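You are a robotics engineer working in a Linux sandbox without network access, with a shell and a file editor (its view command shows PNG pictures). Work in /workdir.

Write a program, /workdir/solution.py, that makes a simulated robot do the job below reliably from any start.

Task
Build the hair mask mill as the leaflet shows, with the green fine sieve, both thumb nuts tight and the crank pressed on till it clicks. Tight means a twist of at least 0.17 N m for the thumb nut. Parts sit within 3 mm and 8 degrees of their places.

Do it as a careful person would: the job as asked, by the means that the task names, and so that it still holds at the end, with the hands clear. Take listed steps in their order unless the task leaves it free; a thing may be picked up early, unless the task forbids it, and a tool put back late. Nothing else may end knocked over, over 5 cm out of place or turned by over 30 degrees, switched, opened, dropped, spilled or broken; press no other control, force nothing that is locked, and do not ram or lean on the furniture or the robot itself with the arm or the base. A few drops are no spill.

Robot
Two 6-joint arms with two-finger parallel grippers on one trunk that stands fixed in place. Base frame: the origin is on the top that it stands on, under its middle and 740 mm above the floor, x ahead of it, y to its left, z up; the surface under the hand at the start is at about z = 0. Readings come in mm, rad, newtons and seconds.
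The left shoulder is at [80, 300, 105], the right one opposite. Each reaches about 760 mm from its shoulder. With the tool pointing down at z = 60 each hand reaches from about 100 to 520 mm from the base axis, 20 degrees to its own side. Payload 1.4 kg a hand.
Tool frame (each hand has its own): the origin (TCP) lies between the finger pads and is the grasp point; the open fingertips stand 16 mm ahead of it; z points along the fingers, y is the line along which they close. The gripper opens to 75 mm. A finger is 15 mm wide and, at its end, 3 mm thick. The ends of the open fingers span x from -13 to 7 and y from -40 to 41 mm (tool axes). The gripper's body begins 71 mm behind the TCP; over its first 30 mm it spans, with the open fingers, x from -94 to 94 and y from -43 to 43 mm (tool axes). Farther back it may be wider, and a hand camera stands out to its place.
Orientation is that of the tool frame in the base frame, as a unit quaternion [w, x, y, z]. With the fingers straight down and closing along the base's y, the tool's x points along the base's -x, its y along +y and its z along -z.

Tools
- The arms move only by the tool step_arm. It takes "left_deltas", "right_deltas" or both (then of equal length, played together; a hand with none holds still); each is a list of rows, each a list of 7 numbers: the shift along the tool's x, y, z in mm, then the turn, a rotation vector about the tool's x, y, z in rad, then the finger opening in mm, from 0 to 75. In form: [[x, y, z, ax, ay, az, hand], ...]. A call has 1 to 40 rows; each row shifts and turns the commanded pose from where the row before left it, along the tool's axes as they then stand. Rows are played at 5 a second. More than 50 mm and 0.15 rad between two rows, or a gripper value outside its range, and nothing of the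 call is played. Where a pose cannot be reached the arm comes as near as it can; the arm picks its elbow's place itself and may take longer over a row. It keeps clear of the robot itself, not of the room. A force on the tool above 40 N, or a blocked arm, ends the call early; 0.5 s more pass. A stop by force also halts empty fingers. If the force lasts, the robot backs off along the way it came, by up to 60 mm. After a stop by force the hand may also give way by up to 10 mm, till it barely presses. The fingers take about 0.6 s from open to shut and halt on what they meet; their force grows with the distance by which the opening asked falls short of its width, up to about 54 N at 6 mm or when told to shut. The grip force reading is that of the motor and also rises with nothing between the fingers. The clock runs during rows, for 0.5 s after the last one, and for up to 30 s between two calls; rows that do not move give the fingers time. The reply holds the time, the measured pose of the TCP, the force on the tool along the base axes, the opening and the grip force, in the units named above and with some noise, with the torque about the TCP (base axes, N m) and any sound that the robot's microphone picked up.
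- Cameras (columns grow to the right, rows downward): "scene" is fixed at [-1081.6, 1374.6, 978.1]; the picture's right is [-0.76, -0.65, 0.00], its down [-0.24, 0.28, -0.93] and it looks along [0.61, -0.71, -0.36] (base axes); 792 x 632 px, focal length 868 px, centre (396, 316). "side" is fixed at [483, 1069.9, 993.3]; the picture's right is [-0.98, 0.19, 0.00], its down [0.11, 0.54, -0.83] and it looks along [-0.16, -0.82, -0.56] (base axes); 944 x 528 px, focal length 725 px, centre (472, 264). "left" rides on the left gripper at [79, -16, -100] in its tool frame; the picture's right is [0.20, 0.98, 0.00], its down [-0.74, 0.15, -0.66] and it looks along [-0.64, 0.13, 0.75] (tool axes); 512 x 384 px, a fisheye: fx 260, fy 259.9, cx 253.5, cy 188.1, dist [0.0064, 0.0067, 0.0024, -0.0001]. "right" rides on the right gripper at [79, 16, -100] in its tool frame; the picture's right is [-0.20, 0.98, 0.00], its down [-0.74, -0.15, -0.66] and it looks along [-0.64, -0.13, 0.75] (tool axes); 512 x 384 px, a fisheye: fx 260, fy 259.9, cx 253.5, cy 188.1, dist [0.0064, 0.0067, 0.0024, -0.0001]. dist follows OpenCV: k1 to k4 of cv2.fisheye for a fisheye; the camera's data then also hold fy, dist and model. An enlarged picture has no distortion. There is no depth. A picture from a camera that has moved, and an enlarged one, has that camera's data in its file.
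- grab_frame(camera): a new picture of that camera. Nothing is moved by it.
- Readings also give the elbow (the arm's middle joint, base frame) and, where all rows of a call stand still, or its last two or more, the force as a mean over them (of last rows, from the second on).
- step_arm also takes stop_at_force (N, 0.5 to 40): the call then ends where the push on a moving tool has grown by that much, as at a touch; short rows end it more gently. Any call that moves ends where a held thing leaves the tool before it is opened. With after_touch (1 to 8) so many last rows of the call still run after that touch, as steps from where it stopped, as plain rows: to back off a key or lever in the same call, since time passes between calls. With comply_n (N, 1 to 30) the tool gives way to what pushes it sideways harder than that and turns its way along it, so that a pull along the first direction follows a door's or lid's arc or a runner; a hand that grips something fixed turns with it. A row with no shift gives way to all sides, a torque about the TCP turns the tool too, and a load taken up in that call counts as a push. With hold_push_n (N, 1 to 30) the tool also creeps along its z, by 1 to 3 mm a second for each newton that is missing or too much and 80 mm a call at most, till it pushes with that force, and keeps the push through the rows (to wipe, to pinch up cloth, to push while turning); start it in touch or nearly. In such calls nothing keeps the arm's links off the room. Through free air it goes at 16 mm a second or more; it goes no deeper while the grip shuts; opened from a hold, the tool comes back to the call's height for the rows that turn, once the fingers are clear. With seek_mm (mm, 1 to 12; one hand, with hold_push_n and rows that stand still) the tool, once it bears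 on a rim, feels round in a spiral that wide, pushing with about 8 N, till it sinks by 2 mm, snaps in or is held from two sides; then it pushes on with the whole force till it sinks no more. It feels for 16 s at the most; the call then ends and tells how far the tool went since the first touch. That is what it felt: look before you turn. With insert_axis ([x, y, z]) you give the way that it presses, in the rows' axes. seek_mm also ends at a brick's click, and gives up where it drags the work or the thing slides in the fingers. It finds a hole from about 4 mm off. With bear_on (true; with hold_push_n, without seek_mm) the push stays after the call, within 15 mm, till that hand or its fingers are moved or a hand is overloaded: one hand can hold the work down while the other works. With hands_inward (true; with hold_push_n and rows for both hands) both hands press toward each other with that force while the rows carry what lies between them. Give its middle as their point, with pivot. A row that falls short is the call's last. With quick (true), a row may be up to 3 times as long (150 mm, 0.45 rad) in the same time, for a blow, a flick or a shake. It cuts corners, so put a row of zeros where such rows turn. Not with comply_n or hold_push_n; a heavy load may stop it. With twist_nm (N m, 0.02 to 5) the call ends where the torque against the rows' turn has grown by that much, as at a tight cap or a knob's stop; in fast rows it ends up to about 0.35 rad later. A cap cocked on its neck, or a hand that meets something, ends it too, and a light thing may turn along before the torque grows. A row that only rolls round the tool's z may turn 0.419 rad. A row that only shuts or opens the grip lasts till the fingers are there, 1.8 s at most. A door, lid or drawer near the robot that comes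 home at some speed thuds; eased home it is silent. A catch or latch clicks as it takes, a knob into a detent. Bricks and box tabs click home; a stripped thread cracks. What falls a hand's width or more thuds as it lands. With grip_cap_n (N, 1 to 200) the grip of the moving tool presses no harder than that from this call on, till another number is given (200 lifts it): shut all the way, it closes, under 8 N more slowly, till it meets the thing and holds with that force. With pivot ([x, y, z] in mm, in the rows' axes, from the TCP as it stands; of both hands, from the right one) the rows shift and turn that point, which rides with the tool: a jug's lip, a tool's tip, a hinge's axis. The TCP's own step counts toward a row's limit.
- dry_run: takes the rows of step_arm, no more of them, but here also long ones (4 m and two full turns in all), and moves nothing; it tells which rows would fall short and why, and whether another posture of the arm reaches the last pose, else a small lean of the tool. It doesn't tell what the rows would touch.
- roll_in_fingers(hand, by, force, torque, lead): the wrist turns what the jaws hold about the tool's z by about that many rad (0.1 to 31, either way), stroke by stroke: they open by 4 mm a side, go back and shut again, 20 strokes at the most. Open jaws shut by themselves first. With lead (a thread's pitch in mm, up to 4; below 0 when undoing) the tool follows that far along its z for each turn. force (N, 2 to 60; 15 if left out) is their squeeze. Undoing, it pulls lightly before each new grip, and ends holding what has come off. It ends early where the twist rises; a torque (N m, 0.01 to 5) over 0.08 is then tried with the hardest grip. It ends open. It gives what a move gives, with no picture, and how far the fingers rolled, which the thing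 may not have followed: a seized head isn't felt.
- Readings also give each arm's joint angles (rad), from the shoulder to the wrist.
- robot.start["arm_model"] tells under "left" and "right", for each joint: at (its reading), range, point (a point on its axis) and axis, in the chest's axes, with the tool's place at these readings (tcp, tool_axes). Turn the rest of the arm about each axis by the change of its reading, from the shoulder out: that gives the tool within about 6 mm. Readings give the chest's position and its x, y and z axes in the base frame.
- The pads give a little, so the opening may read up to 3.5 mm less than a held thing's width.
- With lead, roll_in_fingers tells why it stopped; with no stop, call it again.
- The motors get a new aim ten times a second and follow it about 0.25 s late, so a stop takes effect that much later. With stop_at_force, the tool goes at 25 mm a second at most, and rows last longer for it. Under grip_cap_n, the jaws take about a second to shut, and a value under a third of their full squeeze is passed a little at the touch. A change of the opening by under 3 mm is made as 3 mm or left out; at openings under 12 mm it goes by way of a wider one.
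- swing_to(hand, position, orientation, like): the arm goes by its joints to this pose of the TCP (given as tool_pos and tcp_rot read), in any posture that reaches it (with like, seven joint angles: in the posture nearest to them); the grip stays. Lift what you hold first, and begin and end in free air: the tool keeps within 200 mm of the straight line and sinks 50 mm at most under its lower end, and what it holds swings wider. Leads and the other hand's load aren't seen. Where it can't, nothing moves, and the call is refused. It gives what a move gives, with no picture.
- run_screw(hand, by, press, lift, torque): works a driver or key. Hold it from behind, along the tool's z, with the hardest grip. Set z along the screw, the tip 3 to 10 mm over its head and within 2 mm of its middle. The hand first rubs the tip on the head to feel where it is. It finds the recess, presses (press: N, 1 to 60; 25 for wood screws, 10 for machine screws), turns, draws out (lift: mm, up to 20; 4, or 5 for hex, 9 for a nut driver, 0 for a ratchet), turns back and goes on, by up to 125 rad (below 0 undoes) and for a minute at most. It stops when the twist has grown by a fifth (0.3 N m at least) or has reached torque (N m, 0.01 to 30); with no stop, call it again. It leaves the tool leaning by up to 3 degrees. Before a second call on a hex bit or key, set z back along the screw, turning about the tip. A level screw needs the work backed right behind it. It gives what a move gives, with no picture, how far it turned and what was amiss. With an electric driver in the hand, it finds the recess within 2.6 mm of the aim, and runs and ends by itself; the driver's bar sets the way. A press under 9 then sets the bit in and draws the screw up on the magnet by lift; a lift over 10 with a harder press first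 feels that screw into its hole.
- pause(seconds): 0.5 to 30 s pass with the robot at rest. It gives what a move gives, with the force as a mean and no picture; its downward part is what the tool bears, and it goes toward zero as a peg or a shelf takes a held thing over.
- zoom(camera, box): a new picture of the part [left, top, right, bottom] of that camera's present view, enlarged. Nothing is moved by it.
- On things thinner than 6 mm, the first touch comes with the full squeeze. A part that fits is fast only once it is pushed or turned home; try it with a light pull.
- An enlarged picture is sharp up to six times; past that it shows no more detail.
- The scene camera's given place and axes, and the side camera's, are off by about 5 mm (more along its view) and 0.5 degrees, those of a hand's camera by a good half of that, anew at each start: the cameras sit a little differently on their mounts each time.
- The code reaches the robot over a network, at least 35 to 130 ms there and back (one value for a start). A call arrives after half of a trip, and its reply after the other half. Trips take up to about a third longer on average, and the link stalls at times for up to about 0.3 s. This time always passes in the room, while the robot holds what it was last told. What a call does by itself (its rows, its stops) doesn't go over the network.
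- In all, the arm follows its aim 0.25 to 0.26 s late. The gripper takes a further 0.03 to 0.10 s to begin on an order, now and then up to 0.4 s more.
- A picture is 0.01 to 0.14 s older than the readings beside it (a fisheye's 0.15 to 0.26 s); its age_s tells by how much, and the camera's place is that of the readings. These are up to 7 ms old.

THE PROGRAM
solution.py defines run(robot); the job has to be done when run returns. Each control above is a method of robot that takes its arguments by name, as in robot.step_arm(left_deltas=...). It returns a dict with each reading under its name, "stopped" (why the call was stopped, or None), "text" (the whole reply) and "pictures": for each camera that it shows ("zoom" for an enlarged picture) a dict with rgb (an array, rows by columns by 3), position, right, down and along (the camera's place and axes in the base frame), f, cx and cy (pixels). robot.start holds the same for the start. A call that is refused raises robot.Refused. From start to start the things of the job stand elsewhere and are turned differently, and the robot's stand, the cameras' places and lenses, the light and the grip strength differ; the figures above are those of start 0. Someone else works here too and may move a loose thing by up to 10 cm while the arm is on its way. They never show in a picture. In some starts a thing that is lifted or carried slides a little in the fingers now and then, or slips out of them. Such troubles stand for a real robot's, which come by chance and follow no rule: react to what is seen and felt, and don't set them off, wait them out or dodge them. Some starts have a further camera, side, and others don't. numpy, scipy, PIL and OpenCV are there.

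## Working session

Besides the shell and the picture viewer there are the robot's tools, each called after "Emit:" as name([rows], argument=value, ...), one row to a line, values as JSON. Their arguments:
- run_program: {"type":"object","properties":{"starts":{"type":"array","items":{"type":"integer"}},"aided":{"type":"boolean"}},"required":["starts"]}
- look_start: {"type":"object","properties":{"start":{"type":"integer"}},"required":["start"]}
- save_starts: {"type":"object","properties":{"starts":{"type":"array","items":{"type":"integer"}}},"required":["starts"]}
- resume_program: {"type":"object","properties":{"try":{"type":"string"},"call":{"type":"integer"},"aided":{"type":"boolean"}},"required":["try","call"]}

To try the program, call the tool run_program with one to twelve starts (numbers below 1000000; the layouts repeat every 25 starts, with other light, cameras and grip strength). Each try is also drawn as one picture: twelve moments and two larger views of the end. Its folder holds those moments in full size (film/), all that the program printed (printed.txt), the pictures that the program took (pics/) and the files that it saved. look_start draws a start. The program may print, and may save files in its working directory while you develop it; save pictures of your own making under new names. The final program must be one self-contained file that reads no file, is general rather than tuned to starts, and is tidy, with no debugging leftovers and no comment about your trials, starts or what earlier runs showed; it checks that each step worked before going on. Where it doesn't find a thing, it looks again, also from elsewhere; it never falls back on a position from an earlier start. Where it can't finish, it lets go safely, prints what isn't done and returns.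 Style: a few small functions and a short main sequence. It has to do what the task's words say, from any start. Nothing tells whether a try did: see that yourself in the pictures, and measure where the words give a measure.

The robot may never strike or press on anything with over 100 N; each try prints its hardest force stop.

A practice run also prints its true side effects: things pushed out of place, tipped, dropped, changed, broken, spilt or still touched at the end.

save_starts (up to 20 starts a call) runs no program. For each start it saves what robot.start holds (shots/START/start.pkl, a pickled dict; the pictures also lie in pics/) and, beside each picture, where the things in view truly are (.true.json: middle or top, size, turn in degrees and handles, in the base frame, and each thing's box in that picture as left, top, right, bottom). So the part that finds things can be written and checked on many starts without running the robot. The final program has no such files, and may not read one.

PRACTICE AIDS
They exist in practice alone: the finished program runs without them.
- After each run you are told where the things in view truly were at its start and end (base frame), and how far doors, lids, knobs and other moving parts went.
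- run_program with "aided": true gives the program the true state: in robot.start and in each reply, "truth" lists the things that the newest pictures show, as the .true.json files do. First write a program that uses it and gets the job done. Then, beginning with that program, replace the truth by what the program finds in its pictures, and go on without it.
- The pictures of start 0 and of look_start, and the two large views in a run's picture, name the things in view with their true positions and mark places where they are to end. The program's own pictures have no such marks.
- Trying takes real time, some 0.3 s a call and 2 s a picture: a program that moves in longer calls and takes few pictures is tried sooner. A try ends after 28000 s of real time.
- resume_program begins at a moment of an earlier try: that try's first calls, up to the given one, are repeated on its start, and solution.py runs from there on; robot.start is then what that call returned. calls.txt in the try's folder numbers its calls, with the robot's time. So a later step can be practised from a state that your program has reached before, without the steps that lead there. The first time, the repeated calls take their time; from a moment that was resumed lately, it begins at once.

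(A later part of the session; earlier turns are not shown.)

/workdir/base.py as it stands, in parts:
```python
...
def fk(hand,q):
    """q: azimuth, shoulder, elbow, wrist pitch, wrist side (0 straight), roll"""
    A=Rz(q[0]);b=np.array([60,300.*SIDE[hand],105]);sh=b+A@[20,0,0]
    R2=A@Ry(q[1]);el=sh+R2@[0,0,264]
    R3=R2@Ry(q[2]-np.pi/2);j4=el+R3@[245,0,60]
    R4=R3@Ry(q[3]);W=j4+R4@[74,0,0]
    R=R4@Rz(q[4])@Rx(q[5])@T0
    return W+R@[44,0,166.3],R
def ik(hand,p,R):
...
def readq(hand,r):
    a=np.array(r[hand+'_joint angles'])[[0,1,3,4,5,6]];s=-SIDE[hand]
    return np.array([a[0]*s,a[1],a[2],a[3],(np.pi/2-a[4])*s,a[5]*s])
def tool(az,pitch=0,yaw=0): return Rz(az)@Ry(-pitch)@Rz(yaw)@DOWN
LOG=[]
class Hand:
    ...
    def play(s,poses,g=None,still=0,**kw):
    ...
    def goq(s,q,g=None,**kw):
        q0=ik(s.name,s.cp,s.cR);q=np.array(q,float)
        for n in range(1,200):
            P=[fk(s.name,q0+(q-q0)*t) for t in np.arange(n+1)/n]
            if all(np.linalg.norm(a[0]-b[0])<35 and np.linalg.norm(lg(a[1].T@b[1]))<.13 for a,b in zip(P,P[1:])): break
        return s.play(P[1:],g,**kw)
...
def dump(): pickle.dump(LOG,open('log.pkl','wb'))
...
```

View /workdir/pics/a.png

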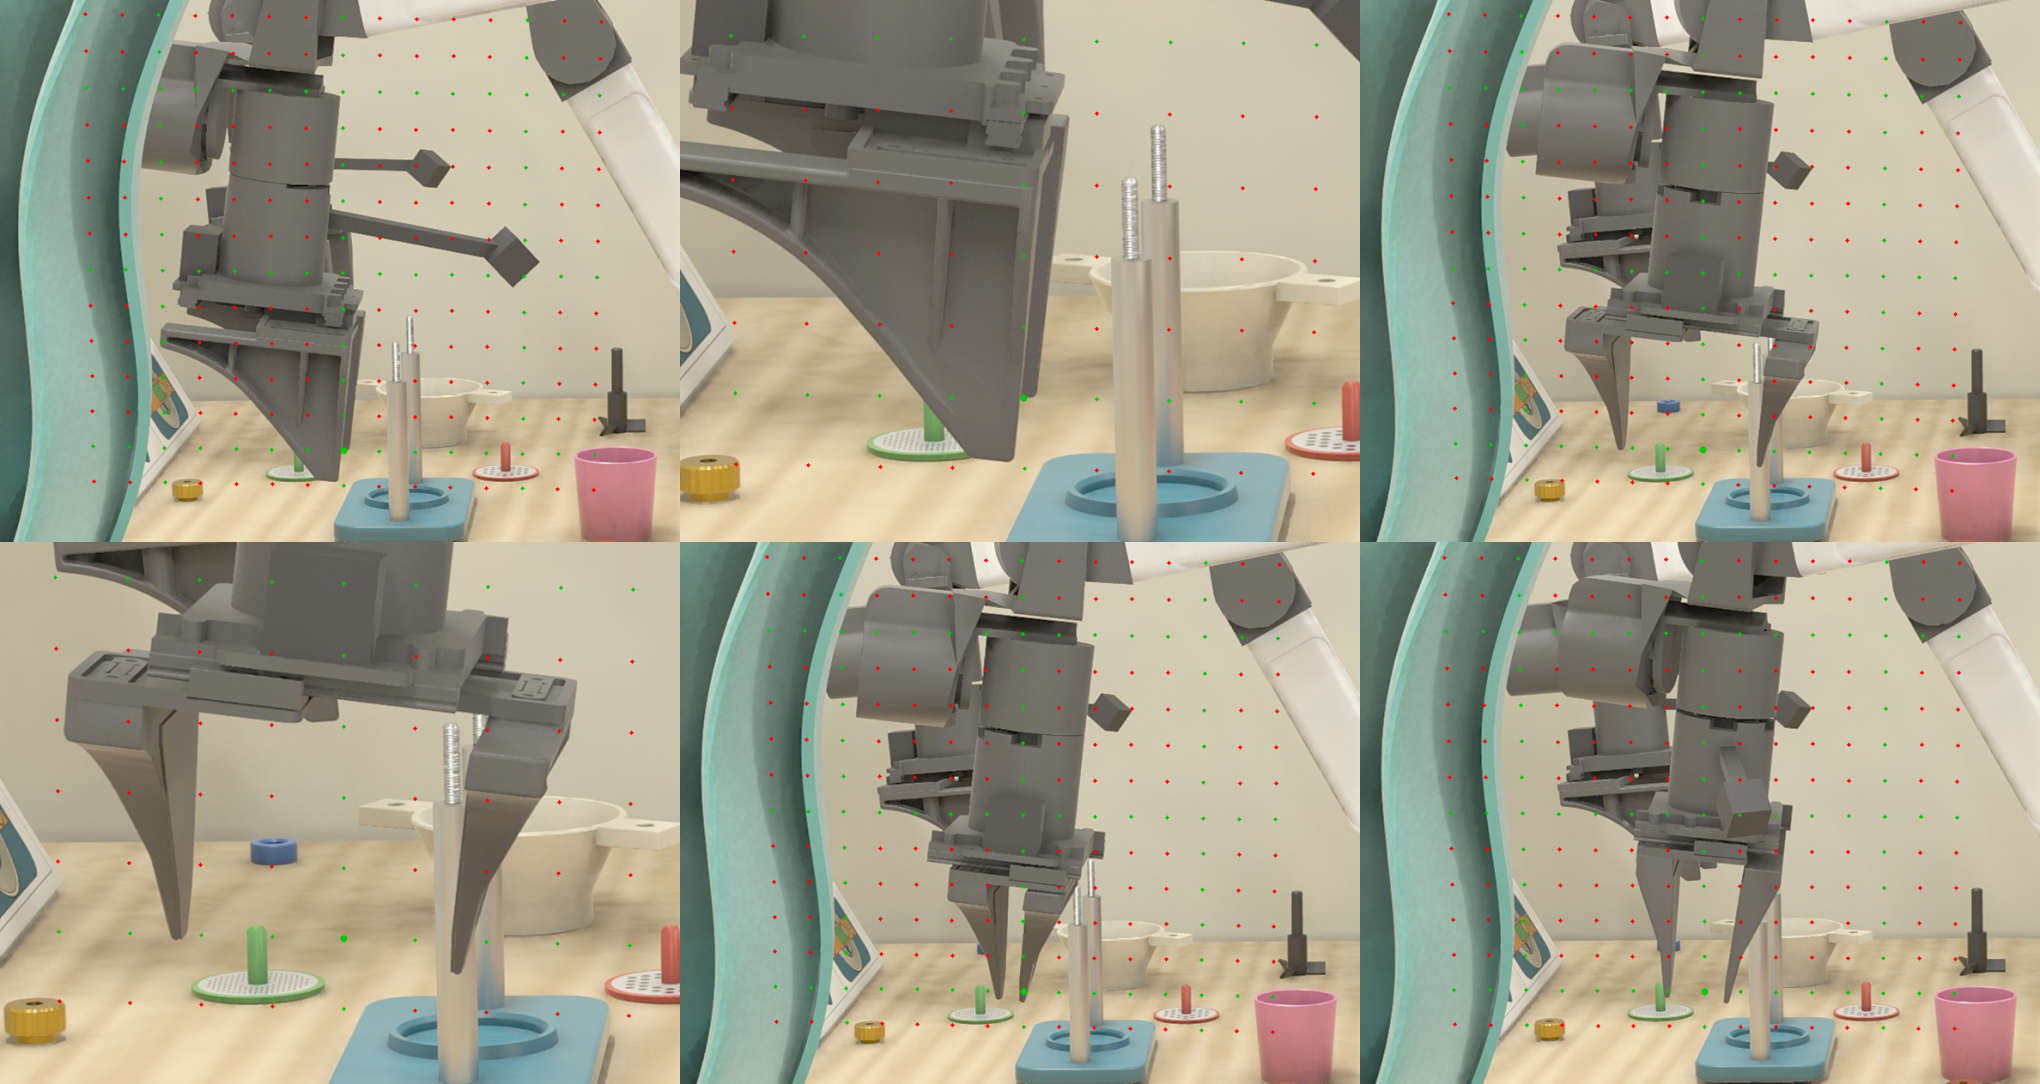

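```bash
cd /workdir
cat base.py > solution.py; cat >> solution.py <<'E'
def meas(h):
    q=readq(h.name,h.r);J=np.array([(fk(h.name,q+d*1e-4)[0]-fk(h.name,q)[0])/1e-4 for d in np.eye(6)]).T
    q=(q+ik(h.name,h.p,h.R))/2
    return q+J.T@np.linalg.solve(J@J.T+np.eye(3)*100,h.p-fk(h.name,q)[0])
def run(robot):
    h=Hand(robot,'right');rng=np.random.default_rng(1);D=[]
    h.goq(ik('right',np.array([380,-200,165.]),tool(.3,.3,.5)),still=2)
    B=np.radians([.5,1.05,1.2,1.,.85,.9])
    q=meas(h);h.play([fk('right',q)],still=1)
    for mode in (1,2,3):
      for k in range(45):
        q=meas(h);a=rng.uniform(.7,2.0 if mode==1 else 1.6,6)*rng.choice([-1,1],6)*(rng.random(6)<.7)
        h.play([fk('right',q+a*B)]*(1,2,5)[mode-1]+[fk('right',q)],still=1)
        D.append((mode,a*B,meas(h)-q))
    LOG.append(D);dump()
E
```

```text
(no output)
```

Emit:
run_program(starts=[14])

```text
start 14: the program ran to its end; ended at 205 s after 137 calls; force stops 0; side effects: none; picture: runs/009_start14/film.png
truly, at the start (base frame, mm): catch cup middle [216.0, -153.0, 29.0], turned 93.0 degrees; mill hopper middle [367.0, -453.0, 23.0], turned 11.0 degrees; fine sieve middle [456.0, -284.0, 13.0], turned 86.0 degrees; mill paddle middle [65.0, -418.0, 36.0], turned 119.0 degrees; bridge bar middle [145.0, 9.0, 5.0], turned -23.0 degrees; spacer ring middle [388.0, -551.0, 5.0], turned -28.0 degrees; thumb nut middle [529.0, -5.0, 7.0], turned 134.0 degrees; thumb nut middle [448.0, 30.0, 7.0], turned -102.0 degrees; crank middle [459.0, -69.0, 10.0], turned 109.0 degrees; green comb row middle [411.0, 269.0, 21.0], turned -90.0 degrees; blue comb row middle [411.0, 233.0, 21.0], turned -90.0 degrees; red comb row middle [411.0, 197.0, 21.0], turned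 -90.0 degrees; mill stand middle [331.0, -202.0, 70.0], turned -90.0 degrees; brush frame middle [423.0, 403.0, 4.0], turned 2.0 degrees; brush back middle [291.0, 212.0, 16.0], turned -90.0 degrees; yellow comb row middle [411.0, 161.0, 21.0], turned -90.0 degrees
truly, at the end (base frame, mm): catch cup middle [216.0, -153.0, 29.0], turned 93.0 degrees; mill hopper middle [367.0, -453.0, 23.0], turned 11.0 degrees; fine sieve middle [456.0, -284.0, 13.0], turned 86.0 degrees; mill paddle middle [65.0, -418.0, 36.0], turned 119.0 degrees; bridge bar middle [145.0, 9.0, 5.0], turned -23.0 degrees; thumb nut middle [529.0, -5.0, 7.0], turned 134.0 degrees; thumb nut middle [448.0, 30.0, 7.0], turned -102.0 degrees; crank middle [459.0, -69.0, 10.0], turned 109.0 degrees; mill stand middle [331.0, -202.0, 70.0], turned -90.0 degrees; green comb row middle [411.0, 269.0, 21.0], turned -90.0 degrees; blue comb row middle [411.0, 233.0, 21.0], turned -90.0 degrees; coarse sieve middle [266.0, -352.0, 13.0], turned -90.0 degrees; red comb row middle [411.0, 197.0, 21.0], turned -90.0 degrees; brush frame middle [423.0, 403.0, 4.0], turned 2.0 degrees; brush back middle [291.0, 212.0, 16.0], turned -90.0 degrees; yellow comb row middle [411.0, 161.0, 21.0], turned -90.0 degrees
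```

```bash
cd /workdir; d=$(ls -d runs/*_start* | tail -1); cat > t5.py <<E
import pickle,numpy as np,cv2
D=pickle.load(open('$d/log.pkl','rb'))[0]
im=np.full((600,1500,3),255,np.uint8)
for j in range(6):
    ox,oy=250+500*(j%3),150+300*(j//3)
    for k in range(-2,3): cv2.line(im,(ox+k*100,oy-140),(ox+k*100,oy+140),(200,200,200));cv2.line(im,(ox-240,oy+k*60),(ox+240,oy+k*60),(200,200,200))
    for m,a,d in D: cv2.circle(im,(int(ox+np.degrees(a[j])*100),int(oy-np.degrees(d[j])*120)),3,[(0,0,255),(0,160,0),(255,0,0)][m-1],-1)
cv2.imwrite('pics/a.png',im)
E
python3 t5.py
```

```text
(no output)
```

View /workdir/pics/a.png

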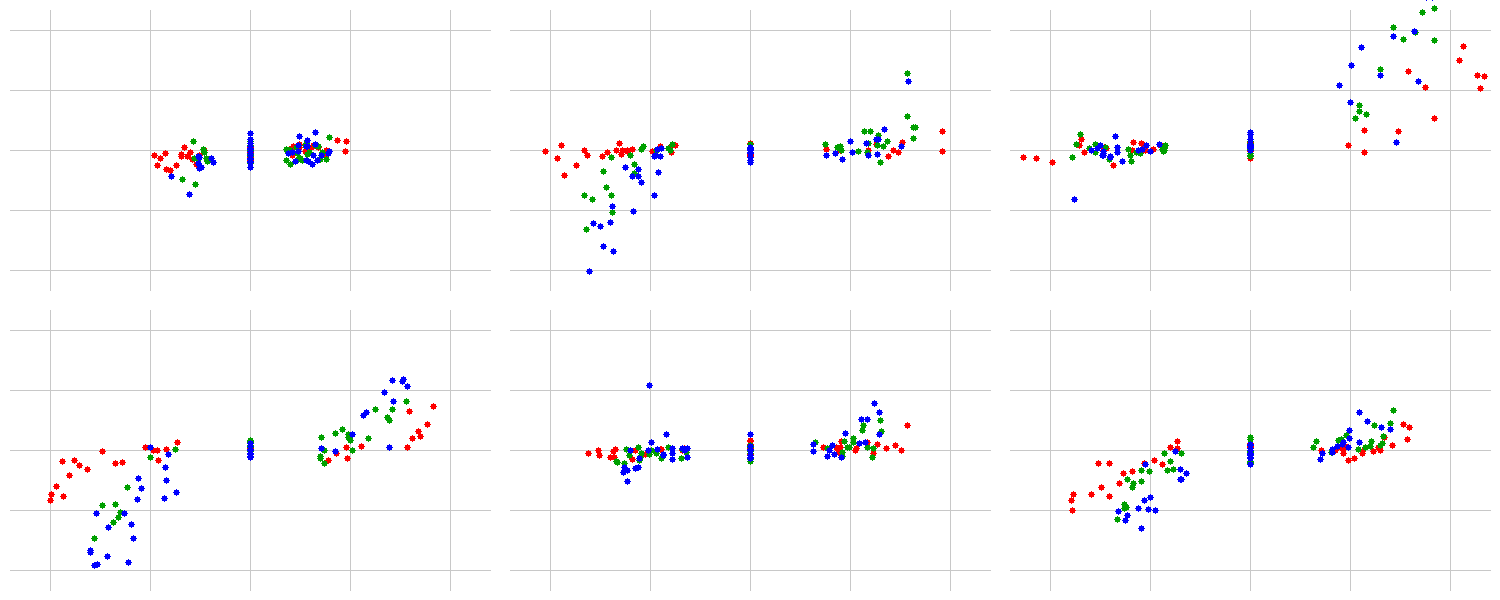

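```bash
cd /workdir && ls && cat base.py
```

```text
base.py
cal.py
geo.py
kin.py
lay.py
mont.py
pics
runs
shots
solution.py
standfits.pkl
start0
t1.py
t2.py
t3.py
t4.py
t5.py
vis.py
import numpy as np, cv2, pickle, time
from scipy.spatial.transform import Rotation as Ro
def q2R(q): return Ro.from_quat([q[1],q[2],q[3],q[0]]).as_matrix()
def R2q(R):
    q=Ro.from_matrix(R).as_quat(); return [q[3],q[0],q[1],q[2]]
DOWN=np.diag([-1.,1,-1])
def Rz(a): return np.array([[np.cos(a),-np.sin(a),0],[np.sin(a),np.cos(a),0],[0,0,1]])
def Ry(a): return np.array([[np.cos(a),0,np.sin(a)],[0,1,0],[-np.sin(a),0,np.cos(a)]])
def Rx(a): return np.array([[1,0,0],[0,np.cos(a),-np.sin(a)],[0,np.sin(a),np.cos(a)]])
def rv(v): return cv2.Rodrigues(np.asarray(v,float))[0]
def lg(R): return Ro.from_matrix(R).as_rotvec()
SIDE={'left':1,'right':-1}
LIM=np.array([[-2.58,2.58],[-1.536,2.059],[0.035,3.054],[-1.536,1.536],[-1.535,1.535],[-2.059,2.059]])
T0=np.array([[0,0,1.],[0,1,0],[-1,0,0]])
def fk(hand,q):
    """q: azimuth, shoulder, elbow, wrist pitch, wrist side (0 straight), roll"""
    A=Rz(q[0]);b=np.array([60,300.*SIDE[hand],105]);sh=b+A@[20,0,0]
    R2=A@Ry(q[1]);el=sh+R2@[0,0,264]
    R3=R2@Ry(q[2]-np.pi/2);j4=el+R3@[245,0,60]
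    R4=R3@Ry(q[3]);W=j4+R4@[74,0,0]
    R=R4@Rz(q[4])@Rx(q[5])@T0
    return W+R@[44,0,166.3],R
def ik(hand,p,R):
    W=p-R@[44,0,166.3]-[60,300.*SIDE[hand],105]
    q0=np.arctan2(W[1],W[0]);M=Rz(-q0)@R@T0.T
    q4=np.arcsin(np.clip(M[1,0],-1,1));pit=np.arctan2(-M[2,0],M[0,0]);q5=np.arctan2(-M[1,2],M[1,1])
    r=np.hypot(W[0],W[1])-20-74*np.cos(pit);z=W[2]+74*np.sin(pit)
    L=np.hypot(245,60);d=np.hypot(r,z);c=(d*d-264**2-L*L)/(2*264*L)
    if abs(c)>1: return None
    bend=np.arccos(c);q1=np.arctan2(r,z)-np.arctan2(L*np.sin(bend),264+L*c)
    q2=bend+np.arctan2(60,245)
    return np.array([q0,q1,q2,pit-q1-q2+np.pi/2,q4,q5])
def margin(q): return -1 if q is None else float(np.min(np.minimum(q-LIM[:,0],LIM[:,1]-q)))
def readq(hand,r):
    a=np.array(r[hand+'_joint angles'])[[0,1,3,4,5,6]];s=-SIDE[hand]
    return np.array([a[0]*s,a[1],a[2],a[3],(np.pi/2-a[4])*s,a[5]*s])
def tool(az,pitch=0,yaw=0): return Rz(az)@Ry(-pitch)@Rz(yaw)@DOWN
LOG=[]
class Hand:
    def __init__(s,robot,name):
        s.robot=robot;s.name=name;s.take(robot.start);s.cp=s.p.copy();s.cR=s.R.copy();s.g=75
    def take(s,r):
        s.r=r;s.p=np.array(r[s.name+'_tool_pos']);s.R=q2R(r[s.name+'_tcp_rot']);s.F=np.array(r[s.name+'_wrist_force']);s.w=r[s.name+'_gripper_width']
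    def play(s,poses,g=None,still=0,**kw):
        g=s.g if g is None else g;rows=[]
        for p,R in poses:
            rows.append([*map(float,s.cR.T@(p-s.cp)),*map(float,lg(s.cR.T@R)),g]);s.cp,s.cR=p,R
        rows+=[[0,0,0,0,0,0,g]]*still
        for i in range(0,len(rows),40):
            r=s.robot.step_arm(**{s.name+'_deltas':rows[i:i+40]},**kw);s.take(r)
            if r['stopped']:
                print('STOP',r['stopped']);s.cp,s.cR=s.p.copy(),s.R.copy();break
        s.g=g;return r
    def go(s,p=None,R=None,g=None,step=30,astep=.12,**kw):
        p=s.cp if p is None else np.array(p,float);R=s.cR if R is None else R
        w=lg(s.cR.T@R);n=int(max(1,np.ceil(np.linalg.norm(p-s.cp)/step),np.ceil(np.linalg.norm(w)/astep)))
        return s.play([(s.cp+(p-s.cp)*t,s.cR@rv(w*t)) for t in np.arange(1,n+1)/n],g,**kw)
    def goq(s,q,g=None,**kw):
        q0=ik(s.name,s.cp,s.cR);q=np.array(q,float)
        for n in range(1,200):
            P=[fk(s.name,q0+(q-q0)*t) for t in np.arange(n+1)/n]
            if all(np.linalg.norm(a[0]-b[0])<35 and np.linalg.norm(lg(a[1].T@b[1]))<.13 for a,b in zip(P,P[1:])): break
        return s.play(P[1:],g,**kw)
    def shot(s,tag='',box=None):
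        r=s.robot.zoom(camera=s.name,box=box) if box else s.robot.grab_frame(camera=s.name)
        pic=list(r['pictures'].values())[0]
        LOG.append(dict(tag=tag,hand=s.name,pic=pic,r={k:v for k,v in s.r.items() if k!='pictures'},cp=s.cp,cR=s.cR));return pic
def dump(): pickle.dump(LOG,open('log.pkl','wb'))
def cam_in_tool(hand):
    s=SIDE[hand];al=np.array([-.64,.13*s,.755]);al/=np.linalg.norm(al);ri=np.array([.2*s,.98,0]);ri-=al*(ri@al);ri/=np.linalg.norm(ri)
    return np.array([79,-16.*s,-100]),np.c_[ri,np.cross(al,ri),al]
def fish(X,pic):
    r=np.hypot(X[...,0],X[...,1])+1e-9;th=np.arctan2(r,X[...,2]);k=pic['dist'];t2=th*th
    d=th*(1+t2*(k[0]+t2*(k[1]+t2*(k[2]+t2*k[3]))))/r
    return np.stack([pic['f']*X[...,0]*d+pic['cx'],pic['fy']*X[...,1]*d+pic['cy']],-1)
def zoom_at(h,P,rad,tag=''):
    c,M=cam_in_tool(h.name);X=M.T@(h.R.T@(P-h.p)-c);u=fish(X,h.robot.start['pictures'][h.name]);w=260*rad/np.linalg.norm(X)
    return h.shot(tag,[int(max(0,u[0]-w)),int(max(0,u[1]-w)),int(min(511,u[0]+w)),int(min(383,u[1]+w))])
```

```bash
cd /workdir && cat vis.py && cat geo.py
```

```text
import numpy as np, cv2
from base import rv, lg, Rz, Rx, Ry
def pose(R=np.eye(3),p=(0,0,0)):
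    T=np.eye(4);T[:3,:3]=R;T[:3,3]=p;return T
def inv(T): return pose(T[:3,:3].T,-T[:3,:3].T@T[:3,3])
def app(T,X): return np.asarray(X,float)@T[:3,:3].T+T[:3,3]
def unit(v): return v/(np.linalg.norm(v,axis=-1,keepdims=True)+1e-12)
def twist(x): return pose(rv(x[3:]),x[:3])
def untwist(T): return np.r_[T[:3,3],lg(T[:3,:3])]

class Solid:
    """A profile of (r, z) corners swept round a core rectangle (or a point)."""
    def __init__(s,profile,at=(0,0,0),core=(0,0),R=np.eye(3),hole=False,counts=None):
        s.prof=np.array(profile,float);s.core=np.array(core,float);s.T=pose(R,at);s.hole=hole
        s.z0=s.prof[:,1].min()
        s.grid=np.zeros((int(np.ptp(s.prof[:,1])*10)+4,int(s.prof[:,0].max()*10)+3),np.uint8)
        cv2.fillPoly(s.grid,[np.round((s.prof-[0,s.z0])*10+[0,1]).astype(np.int32)],1)
        s.counts=counts
    def holds(s,X):
        X=app(inv(s.T),X);r=np.linalg.norm(np.maximum(np.abs(X[...,:2])-s.core,0),axis=-1)
        i=np.clip((X[...,2]-s.z0)*10+1.5,0,len(s.grid)-1).astype(int);j=np.minimum(r*10+.5,s.grid.shape[1]-1).astype(int)
        return s.grid[i,j]>0
    def edges(s):
        """rows: point, tangent, two face normals; crease flag"""
        if s.counts is None:
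            s.counts=([int(np.ceil(c)) for c in s.core],np.ceil(np.linalg.norm(np.roll(s.prof,-1,0)-s.prof,axis=1)/2).astype(int),[int(np.clip(r*.8,1,16)) for r in s.prof[:,0]])
        side,seg,arc=s.counts;out=[];up=np.array([0,0,1.])
        d=np.roll(s.prof,-1,0)-s.prof;nrm=unit(d[:,::-1]*[1,-1])
        def ring(a):
            u=np.c_[np.cos(a),np.sin(a),0*a];return np.sign(u)*[*s.core,0],u
        def normal(k,u): return u*nrm[k,0]+up*nrm[k,1]
        for k,(r,z) in enumerate(s.prof):
            if r>0:
                n=4*arc[k];c,u=ring((np.arange(n)+.5)*2*np.pi/n)
                for ax in (0,1):
                    for sg in (1,-1):
                        t=np.zeros((side[ax],3));t[:,ax]=((np.arange(side[ax])+.5)/max(side[ax],1)*2-1)*s.core[ax];t[:,1-ax]=sg*s.core[1-ax]
                        c=np.r_[c,t];u=np.r_[u,np.tile(np.eye(3)[1-ax]*sg,(side[ax],1))]
                out.append(np.c_[c+u*r+up*z,np.cross(up,u),normal(k-1,u),normal(k,u),np.full(len(u),nrm[k-1]@nrm[k]<.9)])
            if abs(nrm[k,0])>.3 and r+d[k,0]+r>0:
                a=(np.arange(48)+.5)*np.pi/24;c,u=ring(a);u1,u2=ring(a-np.pi/48)[1],ring(a+np.pi/48)[1]
                for t in (np.arange(seg[k])+.5)/seg[k]:
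                    out.append(np.c_[c+u*(r+t*d[k,0])+up*(z+t*d[k,1]),unit(u*d[k,0]+up*d[k,1]),normal(k,u1),normal(k,u2),np.zeros(48)])
        E=np.concatenate(out);R=s.T[:3,:3];sg=-1 if s.hole else 1
        return np.c_[app(s.T,E[:,:3]),E[:,3:6]@R.T,sg*E[:,6:9]@R.T,sg*E[:,9:12]@R.T,E[:,12]]
class Shape:
    def __init__(s,*solids):
        s.solids=solids;s.E=np.concatenate([b.edges() for b in solids])
        s.lo,s.hi=s.E[:,:3].min(0)-.5,s.E[:,:3].max(0)+.5
    def holds(s,X):
        out=np.zeros(X.shape[:-1],bool);near=((X>s.lo)&(X<s.hi)).all(-1);Y=X[near];m=np.zeros(len(Y),bool)
        for b in s.solids: m=m&~b.holds(Y) if b.hole else m|b.holds(Y)
        out[near]=m;return out
STEPS=np.r_[.7,1.3,np.arange(2,20,1.),np.arange(20,150,2.)]
def visible(shape,T,others=()):
    """indices of edge points seen from a camera at the origin; T: shape in the camera's frame"""
    E=shape.E;v=unit(inv(T)[:3,3]-E[:,:3]);a,b=(v*E[:,6:9]).sum(1),(v*E[:,9:12]).sum(1)
    ix=np.flatnonzero((a*b<=0)|((E[:,12]>0)&(a>0)&(b>0)))
    ray=(E[ix,:3]+.3*unit(E[ix,6:9]+E[ix,9:12]))[:,None]+v[ix,None]*STEPS[:,None]
    hid=shape.holds(ray).any(1)
    for o,To in others: hid|=o.holds(app(inv(To)@T,ray)).any(1)
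    return ix[~hid]
def project(pic,X):
    r=np.hypot(X[...,0],X[...,1])+1e-9
    if 'dist' in pic:
        th=np.arctan2(r,X[...,2]);d=th*np.polyval(np.r_[pic['dist'][::-1],1],th*th)/r
    else: d=1/np.maximum(X[...,2],1e-3)
    return np.stack([pic['f']*X[...,0]*d+pic['cx'],pic.get('fy',pic['f'])*X[...,1]*d+pic['cy']],-1)-OFF
OFF=0.5
def rays(pic,u):
    x=(np.asarray(u,float)+OFF-[pic['cx'],pic['cy']])/[pic['f'],pic.get('fy',pic['f'])]
    if 'dist' not in pic: return unit(np.concatenate([x,np.ones_like(x[...,:1])],-1))
    rd=np.linalg.norm(x,axis=-1,keepdims=True)+1e-9;th=rd
    for _ in range(6): th=rd/np.polyval(np.r_[pic['dist'][::-1],1],th*th)
    return np.concatenate([x/rd*np.sin(th),np.cos(th)],-1)
def cam_read(pic): return pose(np.c_[pic['right'],pic['down'],pic['along']],pic['position'])
def prep(pic):
    if 'log' not in pic:
        im=cv2.GaussianBlur(pic['rgb'].astype(np.float32),(0,0),1.0);m=im.mean(2,keepdims=True)
        pic['log']=(m+2*(im-m)).astype(np.float32)
    return pic['log']
def sample(im,u): return cv2.remap(im,u[...,0].astype(np.float32),u[...,1].astype(np.float32),cv2.INTER_LINEAR,borderMode=cv2.BORDER_REPLICATE)
def outline(pic,shape,T,ix):
    X=app(T,shape.E[ix,:3]);u=project(pic,X);t=project(pic,X+shape.E[ix,3:6]@T[:3,:3].T*.1)-u
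    h,w=pic['rgb'].shape[:2];ok=(u[:,0]>3)&(u[:,0]<w-4)&(u[:,1]>3)&(u[:,1]<h-4)&(X[:,2]>10)
    return ix[ok],u[ok],unit(t[ok,::-1]*[1,-1])
def peaks(pic,u,n,L):
    """edge strength (0..1) and subpixel place along each normal"""
    s=np.arange(-L-2,L+3.);t=n[:,::-1]*[1,-1];im=prep(pic)
    P=[sample(im,u[:,None]+n[:,None]*s[:,None]+k*t[:,None]) for k in (-1.5,0,1.5)]
    c=(P[0]+P[1]+P[2])/3;g=np.linalg.norm(c[:,2:]-c[:,:-2],axis=2)/2;x=np.linalg.norm(P[2]-P[0],axis=2)[:,2:-2]/3
    floor=.05*(c[:,2:-2].mean(2)+25);a,b,c=g[:,:-2],g[:,1:-1],g[:,2:];top=(b>a)&(b>=c)&(x<.6*b)
    return np.where(top,b*b/(b*b+floor**2),0),s[2:-2]+np.where(top,.5*(a-c)/np.minimum(a-2*b+c,-1e-9),0)
def draw(pic,shape,T,others=(),im=None,col=(0,0,255),sc=1):
    im=cv2.resize(pic['rgb'][...,::-1],None,fx=sc,fy=sc) if im is None else im
    ix,u,n=outline(pic,shape,T,visible(shape,T,others))
    for p in u: cv2.circle(im,tuple(np.round(((p+.5)*sc-.5)*8).astype(int)),6,col,-1,cv2.LINE_AA,3)
    return im
def slide(pic,shape,T,reach,others=()):
    """turn the line of sight so that the outline lies best on the picture's edges"""
    ix,u,n=outline(pic,shape,T,visible(shape,T,others));c=app(T,shape.E[ix,:3]).mean(0)
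    px=pic['f']/np.linalg.norm(c);k=max(1,px/2.5);im=cv2.resize(prep(pic),None,fx=1/k,fy=1/k,interpolation=cv2.INTER_AREA)
    gx,gy=cv2.Sobel(im,-1,1,0,scale=1/8),cv2.Sobel(im,-1,0,1,scale=1/8)
    xx,yy,xy=(gx*gx).sum(2),(gy*gy).sum(2),(gx*gy).sum(2);den=xx+yy+(.05*(im.mean(2)+25))**2
    F=cv2.GaussianBlur(np.dstack([(xx-yy)/den,2*xy/den]),(0,0),1.2);L=int(reach*px/k)+1
    F=np.pad(F,((L+2,L+2),(L+2,L+2),(0,0)));S=np.zeros((2*L+1,2*L+1),np.float32)
    for (x,y),w in zip(np.round((u+.5)/k-.5).astype(int)+2,np.c_[n[:,0]**2-n[:,1]**2,2*n[:,0]*n[:,1]].astype(np.float32)): S+=F[y:y+2*L+1,x:x+2*L+1]@w
    j,i=np.unravel_index(S.argmax(),S.shape);m=u.mean(0);a,b=rays(pic,m),rays(pic,m+np.array([i-L,j-L])*k)
    return pose(rv(np.cross(a,b)))@T,S.max()/len(u)
def fit(pics,shape,T,sig,others=(),reach=3.,prior=None,ret=False):
    """refine T (shape in camera); sig: prior sigmas of the twist in the shape's frame"""
    prior=T if prior is None else prior;W=np.diag(1/np.asarray(sig,float)**2)
    for span in (reach,reach/2,min(reach/3,.8),.5):
        vis=visible(shape,T,others);D=[]
        for pic in pics:
            ix,u,n=outline(pic,shape,T,vis)
            if len(ix)<3: continue
            px=np.linalg.norm(project(pic,app(T,shape.E[ix,:3])+[.1,0,0])-u,axis=1)*10
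            D.append((pic,ix,u,n,px,*peaks(pic,u,n,int(2*span*px.max())+3)))
        if not D: return T,0,W
        for it in range(5):
            H=W.copy();g=-W@untwist(inv(prior)@T);sc=[];keep=[]
            for pic,ix,u,n,px,G,at in D:
                X=shape.E[ix,:3];e=((project(pic,app(T,X))-u)*n).sum(1)
                J=np.stack([(((project(pic,app(T@twist(d*1e-3),X))-u)*n).sum(1)-e)*1e3 for d in np.eye(6)],1)
                sg=np.maximum(span*px*.6*.85**it,.9)[:,None];w=G*np.exp(-.5*((at-e[:,None])/sg)**2)
                k=w.argmax(1);i=np.arange(len(k));res=at[i,k]-e;c=w[i,k];sc.append(c)
                wt=c/(np.maximum(sg[:,0],.25*px)**2*4)
                H+=J.T@(J*wt[:,None]);g+=J.T@(wt*res);keep.append((pic,ix,u+n*at[i,k][:,None],n,c,px))
            T=T@twist(np.linalg.solve(H,g))
    return (T,np.concatenate(sc).mean(),H)+((keep,) if ret else ())
from vis import *
def cyl(r,z0,z1,ri=0): return [(ri,z0),(r,z0),(r,z1),(ri,z1)]
DIM=dict(
stand=dict(a=80,b=46,c=18.3,z0=3,h0=13,h=14,bv=1,ro=30,ri=27.4,rh=19,px=60,pr=7,ph=112,sr=2.95,top=140,ch=1.),
cup=dict(r0=25,r1=29,ri=27,h=58),
hopper=dict(r0=29.5,z1=18,r1=29.5,r2=45.5,ri=43,h=46,ex=72,ew=12,ez=38,px=60,hr=3.8,l0=23,l1=27,lz=3),
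sieve=dict(r=26,ri=23,h=4,pr=3.5,top=26,ch=1.3),
paddle=dict(hr=8,hh=42,sr=4.5,top=72,ch=1.3),
bar=dict(a=73,b=12,h=10,px=60,hr=3.8,cr=5.3),
ring=dict(r=10.3,h=9,ri=5.3,rc=6.5,ch=.6),
nut=dict(r=11.2,h=14,ri=3.2),
crank=dict(x0=-10,x1=46,w=10,h=14,c0=4,c1=8,kx=36,kr=9,k0=14.5,k1=38,kc=3))
def solids(name,d):
    g=type('d',(),d)
    if name=='stand': return [dict(profile=[(0,g.z0),(g.c,g.z0),(g.c,g.h0),(g.c-g.bv,g.h),(0,g.h)],core=(g.a-g.c,g.b-g.c)),dict(profile=cyl(g.ro,g.h,g.rh,g.ri))]+[dict(profile=[(0,g.h),(g.pr,g.h),(g.pr,g.ph),(g.sr,g.ph),(g.sr,g.top-g.ch),(g.sr-g.ch,g.top),(0,g.top)],at=(x,0,0)) for x in (-g.px,g.px)]
    if name=='cup': return [dict(profile=[(0,0),(g.r0,0),(g.r1,g.h),(g.ri,g.h),(g.r0-2,3),(0,3)])]
    if name=='hopper': return [dict(profile=[(g.l0,0),(g.r0,0),(g.r1,g.z1),(g.r2,g.h),(g.ri,g.h),(g.l1,g.z1),(g.l1,g.lz),(g.l0,g.lz)])]+[dict(profile=cyl(.3,g.ez,g.h),core=((g.ex-44)/2-.3,g.ew-.3),at=(s*(g.ex+44)/2,0,0)) for s in (1,-1)]+[dict(profile=cyl(g.hr,g.ez,g.h),at=(s*g.px,0,0),hole=True) for s in (1,-1)]
    if name=='sieve': return [dict(profile=cyl(g.r,0,g.h,g.ri)),dict(profile=[(0,0),(g.ri,0),(g.ri,g.h-.5),(g.pr,g.h-.5),(g.pr,g.top-g.ch),(g.pr-g.ch,g.top),(0,g.top)])]
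    if name=='paddle': return [dict(profile=[(0,0),(g.hr,0),(g.hr,g.hh),(g.sr,g.hh),(g.sr,g.top-g.ch),(g.sr-g.ch,g.top),(0,g.top)])]
    if name=='bar': return [dict(profile=cyl(.3,0,g.h),core=(g.a-.3,g.b-.3))]+[dict(profile=cyl(r,0,g.h),at=(x,0,0),hole=True) for x,r in ((-g.px,g.hr),(0,g.cr),(g.px,g.hr))]
    if name=='ring': return [dict(profile=[(g.ri,0),(g.r,0),(g.r,g.h-g.ch),(g.r-g.ch,g.h),(g.rc,g.h),(g.ri,g.h-g.rc+g.ri)])]
    if name=='nut': return [dict(profile=cyl(g.r,0,g.h,g.ri))]
    if name=='crank': return [dict(profile=cyl(g.c0,0,g.h),core=((g.x1-g.x0)/2-g.c0,g.w-g.c0),at=((g.x0+g.x1)/2,0,0)),dict(profile=[(0,g.k0),(g.kr-g.kc,g.k0),(g.kr,g.k0+g.kc),(g.kr,g.k1-g.kc),(g.kr-g.kc,g.k1),(0,g.k1)],at=(g.kx,0,0))]
def make(name,d=None,like=None):
    S=solids(name,d or DIM[name])
    return Shape(*[Solid(**k,counts=None if like is None else like.solids[i].counts) for i,k in enumerate(S)])
```

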